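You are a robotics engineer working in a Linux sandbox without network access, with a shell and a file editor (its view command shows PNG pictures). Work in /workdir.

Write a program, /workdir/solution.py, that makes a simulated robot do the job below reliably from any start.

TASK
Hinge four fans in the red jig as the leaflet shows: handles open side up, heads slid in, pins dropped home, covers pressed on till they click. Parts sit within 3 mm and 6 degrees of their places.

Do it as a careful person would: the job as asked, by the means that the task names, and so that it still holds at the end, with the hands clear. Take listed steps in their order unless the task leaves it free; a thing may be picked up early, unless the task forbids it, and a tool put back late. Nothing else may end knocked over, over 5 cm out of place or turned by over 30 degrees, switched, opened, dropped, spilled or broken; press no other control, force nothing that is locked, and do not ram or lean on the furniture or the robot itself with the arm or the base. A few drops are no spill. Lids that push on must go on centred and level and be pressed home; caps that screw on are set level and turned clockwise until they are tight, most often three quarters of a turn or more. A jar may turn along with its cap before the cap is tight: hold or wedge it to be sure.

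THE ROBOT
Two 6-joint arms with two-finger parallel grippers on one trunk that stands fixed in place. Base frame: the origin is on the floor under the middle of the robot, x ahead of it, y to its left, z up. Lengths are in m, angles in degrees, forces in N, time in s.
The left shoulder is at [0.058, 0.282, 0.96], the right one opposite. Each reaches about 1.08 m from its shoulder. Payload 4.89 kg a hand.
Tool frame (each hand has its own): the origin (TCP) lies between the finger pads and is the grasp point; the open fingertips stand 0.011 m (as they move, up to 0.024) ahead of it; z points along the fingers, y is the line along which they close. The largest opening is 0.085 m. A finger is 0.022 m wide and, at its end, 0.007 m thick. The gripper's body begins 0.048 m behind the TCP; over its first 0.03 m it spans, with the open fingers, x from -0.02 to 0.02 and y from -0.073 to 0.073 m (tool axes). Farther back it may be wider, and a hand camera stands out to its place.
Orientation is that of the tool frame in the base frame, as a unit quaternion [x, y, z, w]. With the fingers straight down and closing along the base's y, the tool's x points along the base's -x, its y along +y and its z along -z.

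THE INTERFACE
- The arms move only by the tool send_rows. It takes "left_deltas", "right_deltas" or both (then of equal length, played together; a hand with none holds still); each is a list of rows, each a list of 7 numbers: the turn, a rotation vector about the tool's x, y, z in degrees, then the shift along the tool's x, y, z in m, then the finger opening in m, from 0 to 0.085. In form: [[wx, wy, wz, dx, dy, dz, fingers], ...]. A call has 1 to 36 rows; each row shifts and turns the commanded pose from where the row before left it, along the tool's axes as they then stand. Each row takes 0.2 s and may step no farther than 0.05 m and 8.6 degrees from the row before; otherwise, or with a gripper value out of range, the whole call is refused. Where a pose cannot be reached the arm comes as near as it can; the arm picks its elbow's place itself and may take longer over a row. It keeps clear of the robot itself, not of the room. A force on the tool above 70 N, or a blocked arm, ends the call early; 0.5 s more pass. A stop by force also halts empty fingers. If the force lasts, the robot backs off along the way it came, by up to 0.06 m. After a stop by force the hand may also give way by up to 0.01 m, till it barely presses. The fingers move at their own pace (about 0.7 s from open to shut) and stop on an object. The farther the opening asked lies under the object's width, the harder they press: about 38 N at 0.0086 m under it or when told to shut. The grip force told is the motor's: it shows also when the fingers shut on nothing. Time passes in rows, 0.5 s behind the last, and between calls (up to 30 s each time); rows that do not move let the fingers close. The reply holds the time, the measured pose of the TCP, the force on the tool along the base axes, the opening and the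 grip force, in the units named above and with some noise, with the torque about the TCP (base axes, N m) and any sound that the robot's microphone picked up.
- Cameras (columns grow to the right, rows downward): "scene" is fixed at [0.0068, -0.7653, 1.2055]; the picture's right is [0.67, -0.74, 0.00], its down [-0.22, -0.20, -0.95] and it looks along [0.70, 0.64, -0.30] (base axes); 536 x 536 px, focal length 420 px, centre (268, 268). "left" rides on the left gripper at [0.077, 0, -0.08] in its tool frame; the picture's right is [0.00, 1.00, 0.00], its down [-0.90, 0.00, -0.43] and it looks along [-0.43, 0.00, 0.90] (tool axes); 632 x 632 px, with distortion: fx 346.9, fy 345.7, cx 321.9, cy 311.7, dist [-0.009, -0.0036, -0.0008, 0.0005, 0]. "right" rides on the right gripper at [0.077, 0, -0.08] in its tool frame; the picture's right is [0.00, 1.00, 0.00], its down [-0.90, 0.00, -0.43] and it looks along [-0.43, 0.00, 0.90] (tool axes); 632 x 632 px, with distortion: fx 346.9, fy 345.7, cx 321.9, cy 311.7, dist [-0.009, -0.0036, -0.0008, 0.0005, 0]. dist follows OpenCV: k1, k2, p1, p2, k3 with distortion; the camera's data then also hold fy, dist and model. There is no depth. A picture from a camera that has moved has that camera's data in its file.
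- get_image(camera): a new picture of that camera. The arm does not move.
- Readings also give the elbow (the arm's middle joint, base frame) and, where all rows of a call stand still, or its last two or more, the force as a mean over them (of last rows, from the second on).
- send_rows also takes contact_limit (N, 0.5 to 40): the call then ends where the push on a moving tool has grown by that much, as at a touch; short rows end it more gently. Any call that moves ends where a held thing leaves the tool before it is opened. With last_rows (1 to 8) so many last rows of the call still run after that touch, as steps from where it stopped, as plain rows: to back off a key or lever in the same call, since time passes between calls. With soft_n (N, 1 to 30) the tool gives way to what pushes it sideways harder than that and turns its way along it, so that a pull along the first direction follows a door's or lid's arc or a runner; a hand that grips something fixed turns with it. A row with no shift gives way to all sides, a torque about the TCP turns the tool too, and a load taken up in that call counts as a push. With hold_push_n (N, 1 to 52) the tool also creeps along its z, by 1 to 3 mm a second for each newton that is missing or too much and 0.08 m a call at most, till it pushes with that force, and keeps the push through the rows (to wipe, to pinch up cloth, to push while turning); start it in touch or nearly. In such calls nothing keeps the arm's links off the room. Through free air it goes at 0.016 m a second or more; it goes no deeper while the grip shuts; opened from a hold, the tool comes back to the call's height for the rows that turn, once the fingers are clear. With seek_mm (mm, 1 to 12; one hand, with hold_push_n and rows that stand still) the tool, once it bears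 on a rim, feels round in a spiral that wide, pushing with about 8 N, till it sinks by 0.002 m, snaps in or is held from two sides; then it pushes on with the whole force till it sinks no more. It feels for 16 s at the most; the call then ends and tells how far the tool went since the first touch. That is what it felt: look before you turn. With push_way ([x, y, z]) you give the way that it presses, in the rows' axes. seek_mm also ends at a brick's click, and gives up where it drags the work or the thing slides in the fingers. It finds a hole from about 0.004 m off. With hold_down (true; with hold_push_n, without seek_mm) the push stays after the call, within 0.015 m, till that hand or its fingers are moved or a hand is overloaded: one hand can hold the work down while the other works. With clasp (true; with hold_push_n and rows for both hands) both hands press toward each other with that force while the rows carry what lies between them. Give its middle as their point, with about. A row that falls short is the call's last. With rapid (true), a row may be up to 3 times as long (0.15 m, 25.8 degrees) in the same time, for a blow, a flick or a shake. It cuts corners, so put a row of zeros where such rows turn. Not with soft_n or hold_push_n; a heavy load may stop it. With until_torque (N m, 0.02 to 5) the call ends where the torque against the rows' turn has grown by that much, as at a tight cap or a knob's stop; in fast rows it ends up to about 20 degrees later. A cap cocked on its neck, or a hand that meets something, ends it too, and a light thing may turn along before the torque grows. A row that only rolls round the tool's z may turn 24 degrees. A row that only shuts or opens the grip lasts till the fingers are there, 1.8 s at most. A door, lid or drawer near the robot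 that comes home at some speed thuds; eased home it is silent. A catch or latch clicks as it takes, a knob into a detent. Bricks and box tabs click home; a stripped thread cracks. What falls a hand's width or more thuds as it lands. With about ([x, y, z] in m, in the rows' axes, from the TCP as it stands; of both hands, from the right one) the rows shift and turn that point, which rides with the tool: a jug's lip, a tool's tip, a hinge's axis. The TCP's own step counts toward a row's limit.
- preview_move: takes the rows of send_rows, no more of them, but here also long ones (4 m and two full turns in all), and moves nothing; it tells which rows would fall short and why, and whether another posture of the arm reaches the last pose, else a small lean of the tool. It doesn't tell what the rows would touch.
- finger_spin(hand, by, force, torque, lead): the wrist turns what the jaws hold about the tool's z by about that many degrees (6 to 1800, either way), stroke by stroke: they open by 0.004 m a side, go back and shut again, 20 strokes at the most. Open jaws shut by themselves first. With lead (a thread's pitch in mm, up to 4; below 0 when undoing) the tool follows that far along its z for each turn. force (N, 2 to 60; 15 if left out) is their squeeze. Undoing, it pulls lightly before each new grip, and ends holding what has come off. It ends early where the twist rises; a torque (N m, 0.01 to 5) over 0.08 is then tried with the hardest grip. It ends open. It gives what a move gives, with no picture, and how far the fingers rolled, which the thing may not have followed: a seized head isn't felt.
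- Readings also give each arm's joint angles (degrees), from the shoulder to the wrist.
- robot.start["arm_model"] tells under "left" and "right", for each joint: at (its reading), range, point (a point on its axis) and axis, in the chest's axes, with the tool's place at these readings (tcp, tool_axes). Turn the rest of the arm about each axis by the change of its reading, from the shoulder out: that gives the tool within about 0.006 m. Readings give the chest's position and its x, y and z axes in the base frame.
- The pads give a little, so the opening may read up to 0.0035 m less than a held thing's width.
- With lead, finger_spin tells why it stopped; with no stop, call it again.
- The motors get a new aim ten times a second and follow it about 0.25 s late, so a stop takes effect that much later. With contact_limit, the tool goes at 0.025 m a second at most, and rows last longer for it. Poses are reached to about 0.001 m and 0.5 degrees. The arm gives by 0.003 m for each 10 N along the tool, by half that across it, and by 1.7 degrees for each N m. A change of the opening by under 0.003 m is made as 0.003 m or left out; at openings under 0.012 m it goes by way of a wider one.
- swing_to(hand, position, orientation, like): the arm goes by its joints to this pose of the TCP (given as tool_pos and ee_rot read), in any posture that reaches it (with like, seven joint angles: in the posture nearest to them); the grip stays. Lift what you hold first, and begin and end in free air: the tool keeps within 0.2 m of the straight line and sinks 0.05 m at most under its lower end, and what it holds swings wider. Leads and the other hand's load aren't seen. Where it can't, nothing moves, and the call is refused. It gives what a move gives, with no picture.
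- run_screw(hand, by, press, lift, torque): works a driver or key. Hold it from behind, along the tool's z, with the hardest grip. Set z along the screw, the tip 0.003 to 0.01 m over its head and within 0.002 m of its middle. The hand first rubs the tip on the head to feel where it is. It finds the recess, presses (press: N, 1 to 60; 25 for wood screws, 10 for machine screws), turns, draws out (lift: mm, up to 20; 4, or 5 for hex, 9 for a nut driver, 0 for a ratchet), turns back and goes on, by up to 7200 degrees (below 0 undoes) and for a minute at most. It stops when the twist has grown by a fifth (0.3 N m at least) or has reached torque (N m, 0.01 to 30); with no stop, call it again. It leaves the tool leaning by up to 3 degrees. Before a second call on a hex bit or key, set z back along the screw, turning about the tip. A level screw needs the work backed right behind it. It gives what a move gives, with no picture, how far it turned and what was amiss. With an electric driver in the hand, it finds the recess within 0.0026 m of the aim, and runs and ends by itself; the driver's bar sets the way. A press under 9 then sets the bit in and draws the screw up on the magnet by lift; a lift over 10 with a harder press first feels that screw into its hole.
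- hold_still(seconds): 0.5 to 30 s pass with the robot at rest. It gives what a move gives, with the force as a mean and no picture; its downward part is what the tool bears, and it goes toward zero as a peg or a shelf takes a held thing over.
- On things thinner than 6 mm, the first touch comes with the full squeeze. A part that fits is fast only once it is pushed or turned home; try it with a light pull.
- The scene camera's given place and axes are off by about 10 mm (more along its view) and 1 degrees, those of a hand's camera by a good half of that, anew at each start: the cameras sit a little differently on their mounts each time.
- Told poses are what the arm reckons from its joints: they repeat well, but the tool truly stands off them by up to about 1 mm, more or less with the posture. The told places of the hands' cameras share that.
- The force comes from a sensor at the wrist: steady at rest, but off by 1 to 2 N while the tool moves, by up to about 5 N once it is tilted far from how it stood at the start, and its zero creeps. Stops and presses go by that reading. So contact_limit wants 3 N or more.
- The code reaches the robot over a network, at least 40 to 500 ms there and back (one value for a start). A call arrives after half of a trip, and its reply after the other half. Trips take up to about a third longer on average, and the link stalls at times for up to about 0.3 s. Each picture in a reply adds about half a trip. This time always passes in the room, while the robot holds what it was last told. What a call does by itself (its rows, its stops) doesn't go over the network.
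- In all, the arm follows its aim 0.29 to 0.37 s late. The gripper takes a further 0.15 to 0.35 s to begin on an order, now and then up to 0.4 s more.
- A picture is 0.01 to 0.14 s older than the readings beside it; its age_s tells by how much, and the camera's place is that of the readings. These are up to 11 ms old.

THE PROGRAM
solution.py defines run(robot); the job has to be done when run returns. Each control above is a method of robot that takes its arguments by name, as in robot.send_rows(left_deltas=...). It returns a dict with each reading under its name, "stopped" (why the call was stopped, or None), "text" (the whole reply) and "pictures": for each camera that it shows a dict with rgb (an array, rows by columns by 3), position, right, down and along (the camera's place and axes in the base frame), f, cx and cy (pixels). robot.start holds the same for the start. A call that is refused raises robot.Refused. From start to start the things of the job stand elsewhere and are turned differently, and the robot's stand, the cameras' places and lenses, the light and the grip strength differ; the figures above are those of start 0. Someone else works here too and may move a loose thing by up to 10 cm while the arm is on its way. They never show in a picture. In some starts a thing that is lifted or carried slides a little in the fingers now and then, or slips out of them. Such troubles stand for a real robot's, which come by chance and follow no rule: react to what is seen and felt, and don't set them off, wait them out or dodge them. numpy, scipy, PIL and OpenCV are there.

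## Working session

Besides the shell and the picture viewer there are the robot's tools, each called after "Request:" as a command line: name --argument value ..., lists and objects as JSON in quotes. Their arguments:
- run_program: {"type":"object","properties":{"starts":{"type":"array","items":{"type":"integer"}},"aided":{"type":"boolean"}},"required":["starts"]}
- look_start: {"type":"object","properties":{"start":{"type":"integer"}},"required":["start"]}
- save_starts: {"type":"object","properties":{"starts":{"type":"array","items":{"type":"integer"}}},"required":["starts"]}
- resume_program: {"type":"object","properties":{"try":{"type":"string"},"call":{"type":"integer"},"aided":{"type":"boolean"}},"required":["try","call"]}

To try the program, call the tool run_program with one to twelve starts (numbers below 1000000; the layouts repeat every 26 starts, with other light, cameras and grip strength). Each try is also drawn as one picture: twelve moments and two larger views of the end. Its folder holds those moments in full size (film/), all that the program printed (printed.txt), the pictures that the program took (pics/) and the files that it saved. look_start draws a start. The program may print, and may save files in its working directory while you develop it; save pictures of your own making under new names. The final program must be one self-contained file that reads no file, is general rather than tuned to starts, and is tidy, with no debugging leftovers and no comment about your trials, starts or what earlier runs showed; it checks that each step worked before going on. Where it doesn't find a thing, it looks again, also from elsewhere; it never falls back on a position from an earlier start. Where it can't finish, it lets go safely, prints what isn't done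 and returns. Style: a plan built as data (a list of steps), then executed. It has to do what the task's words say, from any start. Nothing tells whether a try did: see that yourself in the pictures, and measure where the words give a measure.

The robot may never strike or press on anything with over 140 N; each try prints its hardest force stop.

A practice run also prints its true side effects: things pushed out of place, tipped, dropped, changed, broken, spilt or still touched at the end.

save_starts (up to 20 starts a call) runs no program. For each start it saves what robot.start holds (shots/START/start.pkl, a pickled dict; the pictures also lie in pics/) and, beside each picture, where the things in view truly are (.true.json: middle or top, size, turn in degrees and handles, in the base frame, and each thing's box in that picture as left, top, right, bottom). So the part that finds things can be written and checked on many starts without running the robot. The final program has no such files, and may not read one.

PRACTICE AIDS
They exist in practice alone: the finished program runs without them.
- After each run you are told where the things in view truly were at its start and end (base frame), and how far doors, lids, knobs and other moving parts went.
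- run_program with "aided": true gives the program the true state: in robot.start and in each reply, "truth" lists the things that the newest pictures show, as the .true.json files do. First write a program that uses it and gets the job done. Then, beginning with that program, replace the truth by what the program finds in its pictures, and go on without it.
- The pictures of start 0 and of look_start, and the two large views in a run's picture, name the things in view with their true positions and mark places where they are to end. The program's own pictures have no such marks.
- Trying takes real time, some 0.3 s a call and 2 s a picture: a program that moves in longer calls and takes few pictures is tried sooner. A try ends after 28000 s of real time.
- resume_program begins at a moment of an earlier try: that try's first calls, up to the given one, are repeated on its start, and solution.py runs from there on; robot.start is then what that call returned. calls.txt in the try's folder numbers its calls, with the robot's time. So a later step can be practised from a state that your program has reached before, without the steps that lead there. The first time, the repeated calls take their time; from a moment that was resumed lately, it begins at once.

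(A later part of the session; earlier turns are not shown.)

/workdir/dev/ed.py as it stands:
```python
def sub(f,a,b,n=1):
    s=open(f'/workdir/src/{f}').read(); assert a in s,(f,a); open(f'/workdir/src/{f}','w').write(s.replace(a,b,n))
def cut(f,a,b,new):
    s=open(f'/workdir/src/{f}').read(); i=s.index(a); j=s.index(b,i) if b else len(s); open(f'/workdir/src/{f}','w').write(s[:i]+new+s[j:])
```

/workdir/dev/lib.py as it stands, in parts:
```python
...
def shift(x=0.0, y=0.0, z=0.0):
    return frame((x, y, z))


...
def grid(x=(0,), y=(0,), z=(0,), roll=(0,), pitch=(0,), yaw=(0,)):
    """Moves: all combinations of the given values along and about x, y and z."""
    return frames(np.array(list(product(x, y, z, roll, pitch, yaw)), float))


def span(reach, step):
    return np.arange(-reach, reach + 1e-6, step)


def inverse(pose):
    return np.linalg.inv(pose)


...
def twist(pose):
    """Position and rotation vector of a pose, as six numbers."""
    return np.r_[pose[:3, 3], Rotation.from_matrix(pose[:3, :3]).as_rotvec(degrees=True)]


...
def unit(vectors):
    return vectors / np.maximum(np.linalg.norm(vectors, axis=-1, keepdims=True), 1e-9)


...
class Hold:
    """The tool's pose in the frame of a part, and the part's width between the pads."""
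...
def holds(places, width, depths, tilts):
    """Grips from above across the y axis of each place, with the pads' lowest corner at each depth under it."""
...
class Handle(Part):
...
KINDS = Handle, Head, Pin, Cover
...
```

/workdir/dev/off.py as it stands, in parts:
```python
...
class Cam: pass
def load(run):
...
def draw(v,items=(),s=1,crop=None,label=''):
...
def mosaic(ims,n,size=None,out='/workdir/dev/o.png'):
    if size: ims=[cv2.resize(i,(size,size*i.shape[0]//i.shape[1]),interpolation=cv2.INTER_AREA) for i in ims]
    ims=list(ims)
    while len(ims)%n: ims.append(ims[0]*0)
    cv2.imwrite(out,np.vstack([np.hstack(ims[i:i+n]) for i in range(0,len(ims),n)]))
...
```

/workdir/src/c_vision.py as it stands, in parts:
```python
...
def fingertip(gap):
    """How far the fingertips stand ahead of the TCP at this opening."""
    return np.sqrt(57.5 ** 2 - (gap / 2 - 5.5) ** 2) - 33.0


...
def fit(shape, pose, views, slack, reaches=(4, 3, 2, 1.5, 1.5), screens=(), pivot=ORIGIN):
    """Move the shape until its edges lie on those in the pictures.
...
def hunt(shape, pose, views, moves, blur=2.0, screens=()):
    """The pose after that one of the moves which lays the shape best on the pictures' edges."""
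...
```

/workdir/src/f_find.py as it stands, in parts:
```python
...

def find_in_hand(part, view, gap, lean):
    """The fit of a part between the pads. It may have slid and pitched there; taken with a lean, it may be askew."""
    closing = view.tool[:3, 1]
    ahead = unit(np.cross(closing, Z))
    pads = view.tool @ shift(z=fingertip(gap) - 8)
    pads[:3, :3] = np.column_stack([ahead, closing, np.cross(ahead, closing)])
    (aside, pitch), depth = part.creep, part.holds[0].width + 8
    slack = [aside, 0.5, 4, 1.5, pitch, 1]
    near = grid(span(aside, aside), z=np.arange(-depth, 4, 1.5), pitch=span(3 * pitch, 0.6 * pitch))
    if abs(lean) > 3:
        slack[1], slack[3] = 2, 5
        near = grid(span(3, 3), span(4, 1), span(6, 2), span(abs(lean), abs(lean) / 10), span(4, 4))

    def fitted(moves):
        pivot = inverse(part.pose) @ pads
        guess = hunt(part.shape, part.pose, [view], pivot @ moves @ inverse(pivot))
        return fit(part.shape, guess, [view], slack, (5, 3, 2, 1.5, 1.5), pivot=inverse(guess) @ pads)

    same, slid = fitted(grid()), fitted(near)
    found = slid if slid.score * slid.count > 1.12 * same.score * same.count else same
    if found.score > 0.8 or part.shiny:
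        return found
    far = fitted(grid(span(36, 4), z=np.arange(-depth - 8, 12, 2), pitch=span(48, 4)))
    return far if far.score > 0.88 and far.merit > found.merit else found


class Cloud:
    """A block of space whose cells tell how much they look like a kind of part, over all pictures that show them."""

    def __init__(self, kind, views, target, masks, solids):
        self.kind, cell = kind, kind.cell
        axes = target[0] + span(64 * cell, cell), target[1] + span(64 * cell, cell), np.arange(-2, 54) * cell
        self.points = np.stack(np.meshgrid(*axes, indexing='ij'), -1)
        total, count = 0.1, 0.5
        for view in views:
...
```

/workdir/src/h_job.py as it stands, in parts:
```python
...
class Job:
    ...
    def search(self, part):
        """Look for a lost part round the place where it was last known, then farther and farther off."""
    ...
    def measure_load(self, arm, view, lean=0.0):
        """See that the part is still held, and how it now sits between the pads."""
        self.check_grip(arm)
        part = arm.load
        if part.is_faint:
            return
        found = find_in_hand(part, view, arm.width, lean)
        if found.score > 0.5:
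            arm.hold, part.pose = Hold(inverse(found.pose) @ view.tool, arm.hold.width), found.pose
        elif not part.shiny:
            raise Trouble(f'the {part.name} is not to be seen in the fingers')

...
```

View /workdir/dev/o.png

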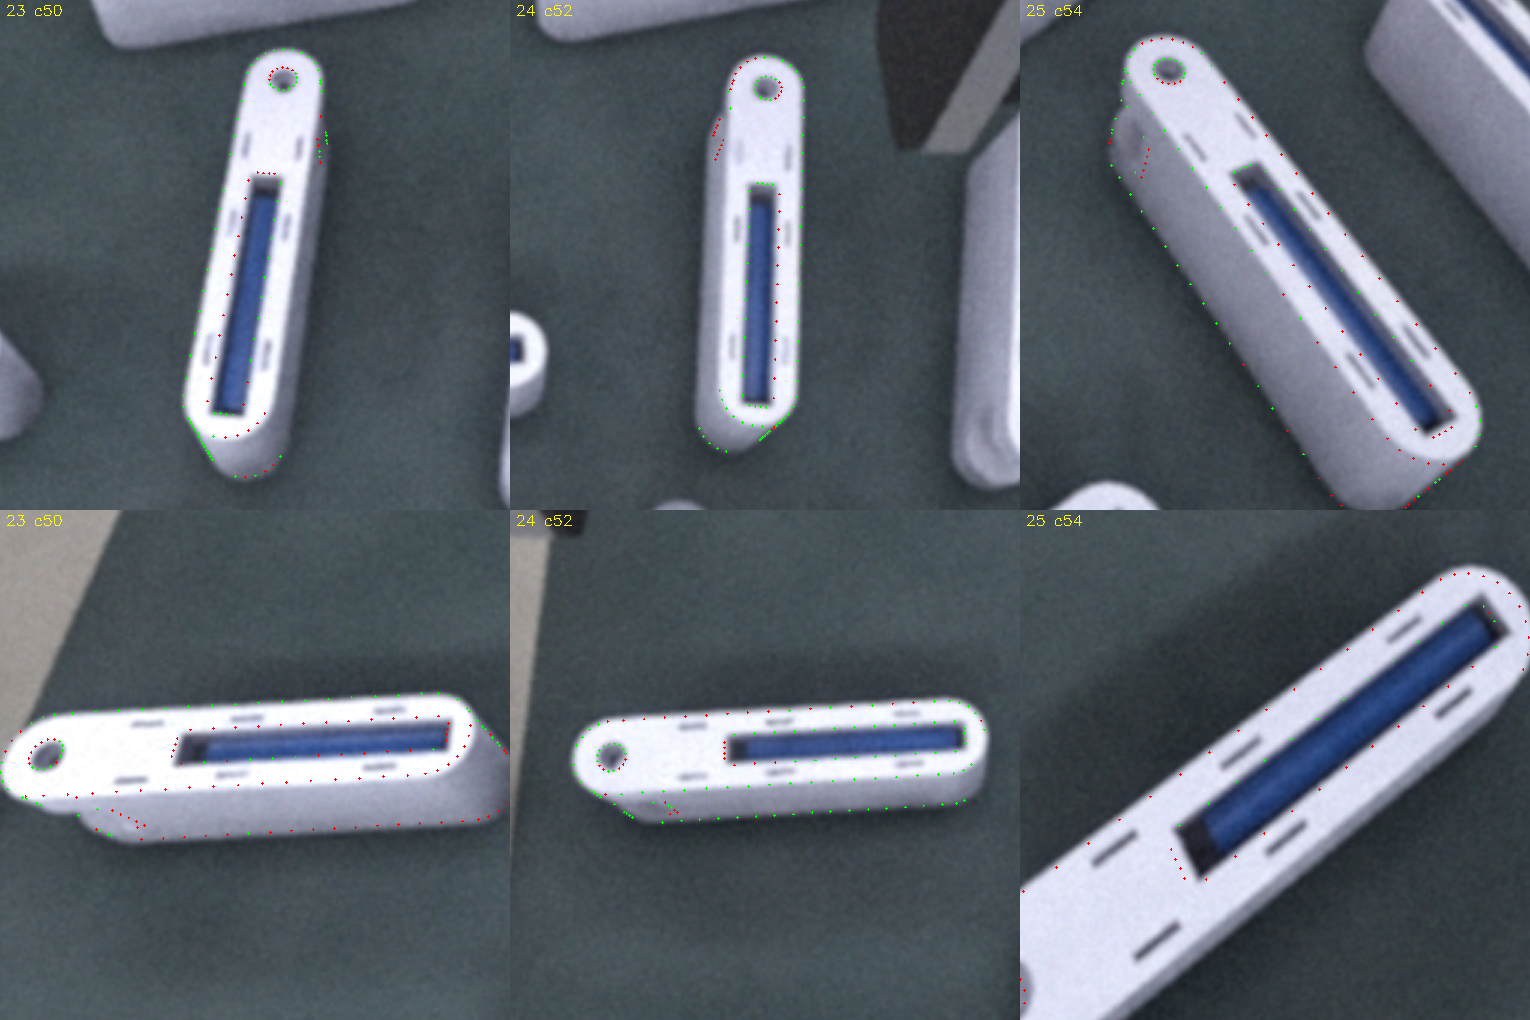

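```bash
cd /workdir/dev; cat > e1.py <<'E'
from ed import *
cut('f_find.py','def find_in_hand(','class Cloud:','''def find_in_hand(part, view, gap, lean):
    """The fit of a part between the pads. It may have slid and pitched there; taken with a lean, it may be askew."""
    closing = view.tool[:3, 1]
    ahead = unit(np.cross(closing, Z))
    pads = view.tool @ shift(z=fingertip(gap) - 8)
    pads[:3, :3] = np.column_stack([ahead, closing, np.cross(ahead, closing)])
    (aside, pitch), depth = part.creep, part.holds[0].width + 8
    slack = [aside, 0.5, 4, 1.5, pitch, 1]
    hunts = [grid(span(aside, aside), z=np.arange(-depth, 4, 1.5), pitch=span(3 * pitch, 0.6 * pitch))]
    if abs(lean) > 3:
        slack[1], slack[3] = 2, 5
        askew = grid(span(3, 3), span(4, 1), span(6, 2), span(abs(lean), abs(lean) / 10), span(4, 4))
        hunts = [askew, *hunts, askew]

    def fitted(pose, moves):
        pivot = inverse(pose) @ pads
        guess = hunt(part.shape, pose, [view], pivot @ moves @ inverse(pivot))
        return fit(part.shape, guess, [view], slack, (5, 3, 2, 1.5, 1.5), pivot=inverse(guess) @ pads)

    found = fitted(part.pose, grid())
    for moves in hunts:
        moved = fitted(part.pose if moves is not hunts[-1] or len(hunts) == 1 else found.pose, moves)
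        found = moved if moved.score * moved.count > 1.12 * found.score * found.count else found
    if found.score > 0.8 or part.shiny:
        return found
    far = fitted(part.pose, grid(span(36, 4), z=np.arange(-depth - 8, 12, 2), pitch=span(48, 4)))
    return far if far.score > 0.88 and far.merit > found.merit else found


''')
E
python3 e1.py; cd ..; ./build.sh common; cd dev; python3 - <<'E'
from off import *
V=load('036_start51')
f38=max([f for f in V[38].fits if f[0]=='handle'],key=lambda f:f[2]); hold=inverse(f38[1])@V[38].tool
ims=[]
for lean in (0,7,14):
  for n in (39,40,44):
    p=Handle(V[n].tool@inverse(hold)); f=find_in_hand(p,V[n],V[n].gap,lean); print(lean,n,twist(inverse(p.pose)@f.pose),round(f.score,2),f.count)
    if n==39: ims.append(draw(V[n],[(Handle.shape,f.pose)],2,300))
mosaic(ims,3,480)
E
grep -h " grip handle" ../runs/036_start51/out.txt | sed 's/  */ /g'
```

```text
2234 solution.py
0 39 [ -4.8   -0.08 -13.8    0.37   1.03  -0.99] 0.79 95
0 40 [ -4.77  -0.09 -13.83   0.35   1.    -0.87] 0.78 95
0 44 [ -4.69  -0.13 -13.85   0.32   0.88  -0.79] 0.77 95
7 39 [ -4.8    5.14 -13.27   8.19   1.12  -1.18] 0.94 85
7 40 [ -4.97   5.31 -13.07   8.44   1.34  -1.14] 0.94 85
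7 44 [ -4.83   5.34 -13.12   8.52   1.15  -1.05] 0.94 83
14 39 [ -4.8    5.14 -13.27   8.19   1.12  -1.18] 0.94 85
14 40 [ -5.02   5.56 -12.97   8.83   1.41  -1.17] 0.93 84
14 44 [ -4.84   5.36 -13.11   8.55   1.15  -1.05] 0.94 83
[51 113] grip handle right cost 1.9 at [ 78.8 284.2 0.3 -0.1 0.1 1.9] start 0.0 10.0 hold 58 0.0 lean 24
[69 161] grip handle left cost 0.9 at [ 77.6 329.8 0.3 -0.1 0.1 2.4] start 0.0 10.0 hold 56 0.0 lean 12
[85 202] grip handle left cost 1.6 at [ 65. 456.6 -0.1 -0. 0. 55.6] start 0.0 10.0 hold 58 0.0 lean 24
[100 236] grip handle left cost 1.7 at [177.1 417.7 0.2 0.1 -0. -67.7] start 0.3 13.850000000000001 hold 52 0.0 lean 14
[159 345] grip handle left cost 0.6 at [ 52.8 218.9 0. -0. -0. 0.5] start 0.0 10.0 hold 54 0.0 lean 0
```

View /workdir/dev/o.png

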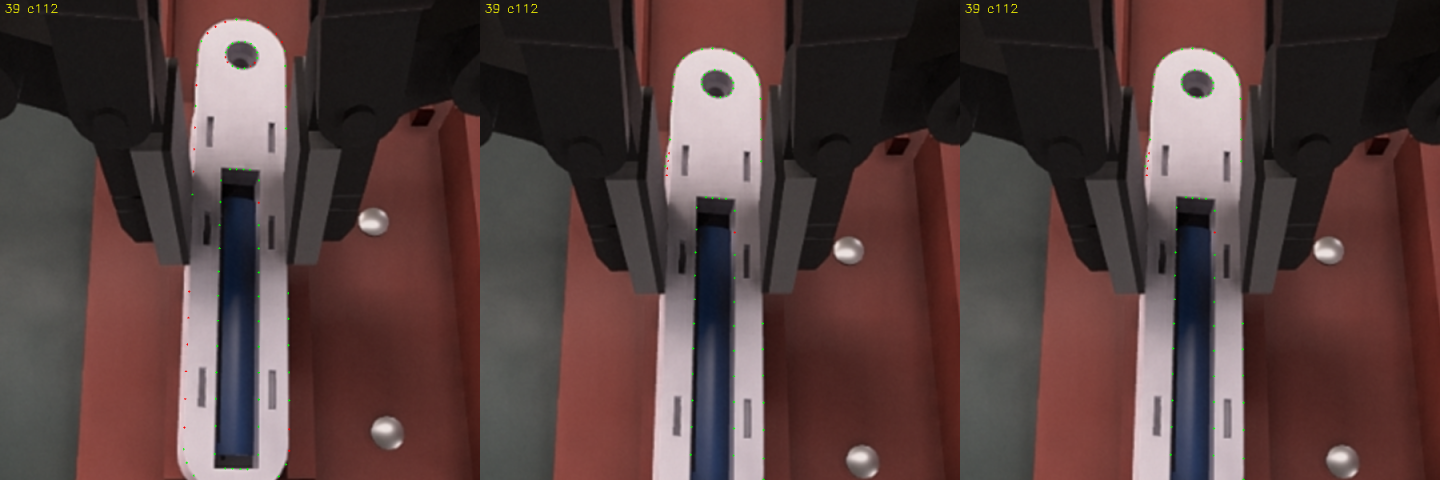

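```bash
cd /workdir/dev; for k in handle head cover; do grep -h " load $k" ../runs/03[3-6]*/out.txt | awk '{print $NF}' | sort -n | uniq -c | awk '{printf "%s:%s ", $2, $1}'; echo; done; cat > e1.py <<'E'
from ed import *
cut('f_find.py','def find_in_hand(','class Cloud:','''def find_in_hand(arm, view, lean):
    """The fit of the load between the pads, where it may have slid and pitched.

    If it was taken with a lean, or keeps the jaws wider than it is, it may also be askew.
    """
    part, closing = arm.load, view.tool[:3, 1]
    ahead = unit(np.cross(closing, Z))
    pads = view.tool @ shift(z=fingertip(arm.width) - 8)
    pads[:3, :3] = np.column_stack([ahead, closing, np.cross(ahead, closing)])
    (aside, pitch), depth = part.creep, part.holds[0].width + 8
    slack = [aside, 0.5, 4, 1.5, pitch, 1]
    near = grid(span(aside, aside), z=np.arange(-depth, 4, 1.5), pitch=span(3 * pitch, 0.6 * pitch))
    if abs(lean) > 3:
        near = grid(span(3, 3), span(4, 1), span(6, 2), span(abs(lean), abs(lean) / 10), span(4, 4))
    if abs(lean) > 3 or isinstance(part, Handle) and arm.width > arm.hold.width:
        slack[1], slack[3] = 2, 5

    def fitted(moves):
        pivot = inverse(part.pose) @ pads
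        guess = hunt(part.shape, part.pose, [view], pivot @ moves @ inverse(pivot))
        return fit(part.shape, guess, [view], slack, (5, 3, 2, 1.5, 1.5), pivot=inverse(guess) @ pads)

    same, slid = fitted(grid()), fitted(near)
    found = slid if slid.score * slid.count > 1.12 * same.score * same.count else same
    if found.score > 0.8 or part.shiny:
        return found
    far = fitted(grid(span(36, 4), z=np.arange(-depth - 8, 12, 2), pitch=span(48, 4)))
    return far if far.score > 0.88 and far.merit > found.merit else found


''')
sub('f_find.py','''    If it was taken with a lean, or keeps the jaws wider than it is, it may also be askew.''','''    If it was taken with a lean, or is a handle that keeps the jaws wider than it is, it may also be askew.''')
sub('h_job.py','find_in_hand(part, view, arm.width, lean)','find_in_hand(arm, view, lean)')
E
python3 e1.py; cd ..; ./build.sh common; cd dev; python3 - <<'E'
from off import *
V=load('036_start51')
f38=max([f for f in V[38].fits if f[0]=='handle'],key=lambda f:f[2]); hold=inverse(f38[1])@V[38].tool
for n in (39,40,44):
    a=Cam(); a.load=p=Handle(V[n].tool@inverse(hold)); a.width=V[n].gap; a.hold=Hold(hold,21); f=find_in_hand(a,V[n],0); print(n,twist(inverse(p.pose)@f.pose),round(f.score,2),f.count)
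E
```

```text
20.6:28 20.7:62 20.8:75 20.9:34 21.1:15 21.2:12 21.3:17 21.6:6 38.7:2 39.3:2 
54.7:40 54.8:74 54.9:39 55.0:4 55.1:18 55.2:27 55.3:11 55.4:4 56.2:2 56.4:4 56.6:2 56.7:2 
20.3:48 20.4:102 20.5:51 20.6:5 20.7:1 20.8:4 20.9:1 
2235 solution.py
39 [ -4.8    5.14 -13.27   8.19   1.12  -1.18] 0.94 85
40 [ -4.88   5.01 -13.23   7.99   1.23  -1.1 ] 0.93 85
44 [ -4.79   5.08 -13.21   8.12   1.08  -1.01] 0.93 85
```

```bash
cd /workdir/dev; cat > e1.py <<'E'
from ed import *
cut('f_find.py','def find_in_hand(','class Cloud:','''def find_in_hand(part, view, gap, lean):
    """The fit of a part between the pads. Mostly it has only slid and pitched a little, unless taken with a lean."""
    closing = view.tool[:3, 1]
    ahead = unit(np.cross(closing, Z))
    pads = view.tool @ shift(z=fingertip(gap) - 8)
    pads[:3, :3] = np.column_stack([ahead, closing, np.cross(ahead, closing)])
    (aside, pitch), depth = part.creep, part.holds[0].width + 8
    square, askew = (aside, 0.5, 4, 1.5, pitch, 1), (aside, 2, 4, 5, pitch, 1)
    slack, near = square, grid(span(aside, aside), z=np.arange(-depth, 4, 1.5), pitch=span(3 * pitch, 0.6 * pitch))
    if abs(lean) > 3:
        slack, near = askew, grid(span(3, 3), span(4, 1), span(6, 2), span(abs(lean), abs(lean) / 10), span(4, 4))

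    def fitted(moves, slack):
        pivot = inverse(part.pose) @ pads
        guess = hunt(part.shape, part.pose, [view], pivot @ moves @ inverse(pivot))
        return fit(part.shape, guess, [view], slack, (5, 3, 2, 1.5, 1.5), pivot=inverse(guess) @ pads)

    same, slid = fitted(grid(), slack), fitted(near, slack)
    found = slid if slid.score * slid.count > 1.12 * same.score * same.count else same
    if found.score > 0.88 or part.shiny:
        return found
    far = fitted(grid(span(36, 3), z=np.arange(-depth - 8, 12, 2), pitch=span(48, 4)), askew)
    return far if far.score > max(0.88, found.score + 0.1) and far.merit > found.merit else found


''')
sub('h_job.py','find_in_hand(arm, view, lean)','find_in_hand(part, view, arm.width, lean)')
E
python3 e1.py; cd ..; ./build.sh common; cd dev; cat > t_hand.py <<'E'
from off import *
import re,os
from multiprocessing import Pool
def one(run):
    V=load(run); out=[]
    for l in open(f'/workdir/runs/{run}/out.txt'):
        m=re.search(r'load (\w+) v(\d+) d .* sc \[(.*), (.*)\]',l)
        if not m or m[1]=='pin': continue
        v=V[int(m[2])]; fs=[f for f in v.fits if f[0]==m[1]]; kind=[k for k in KINDS if k.name==m[1]][0]
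        f0=max(fs[:2],key=lambda f:f[2])
        if f0[2]>0.9: out.append((m[1],None)); continue
        f=find_in_hand(kind(f0[1]),v,v.gap,0); d=twist(inverse(f0[1])@f.pose)
        out.append((m[1],f'{run} {m[1]} v{v.n} {f0[2]:.2f}->{f.score:.2f} {d}' if np.abs(d).max()>1.5 else ''))
    return out
with Pool(2) as p: R=[x for o in p.map(one,sorted(r for r in os.listdir('/workdir/runs') if r>='033')) for x in o]
for k in ('handle','head','cover'): print(k,sum(a==k for a,b in R),'low',sum(a==k and b is not None for a,b in R))
print('\n'.join(b for a,b in R if b))
E
OMP_NUM_THREADS=1 OPENBLAS_NUM_THREADS=1 python3 t_hand.py
```

```text
2230 solution.py
handle 253 low 53
head 227 low 165
cover 212 low 62
033_start34 head v282 0.88->0.83 [-0.05  0.08  0.1   0.35 -1.66  0.04]
033_start34 cover v347 0.87->0.97 [-1.83  0.09  0.51 -3.32 -0.19  0.02]
034_start34 handle v54 0.18->0.99 [ 28.53   0.5  -10.95  -0.3   -1.18   0.99]
035_start42 handle v31 0.29->0.90 [25.46 -0.32  5.   -0.2  -9.69 -0.23]
036_start51 handle v39 0.79->0.94 [-0.22  5.25  0.64  7.85  0.3  -0.15]
036_start51 handle v40 0.80->0.93 [-0.26  4.74  0.59  7.05  0.36 -0.15]
```

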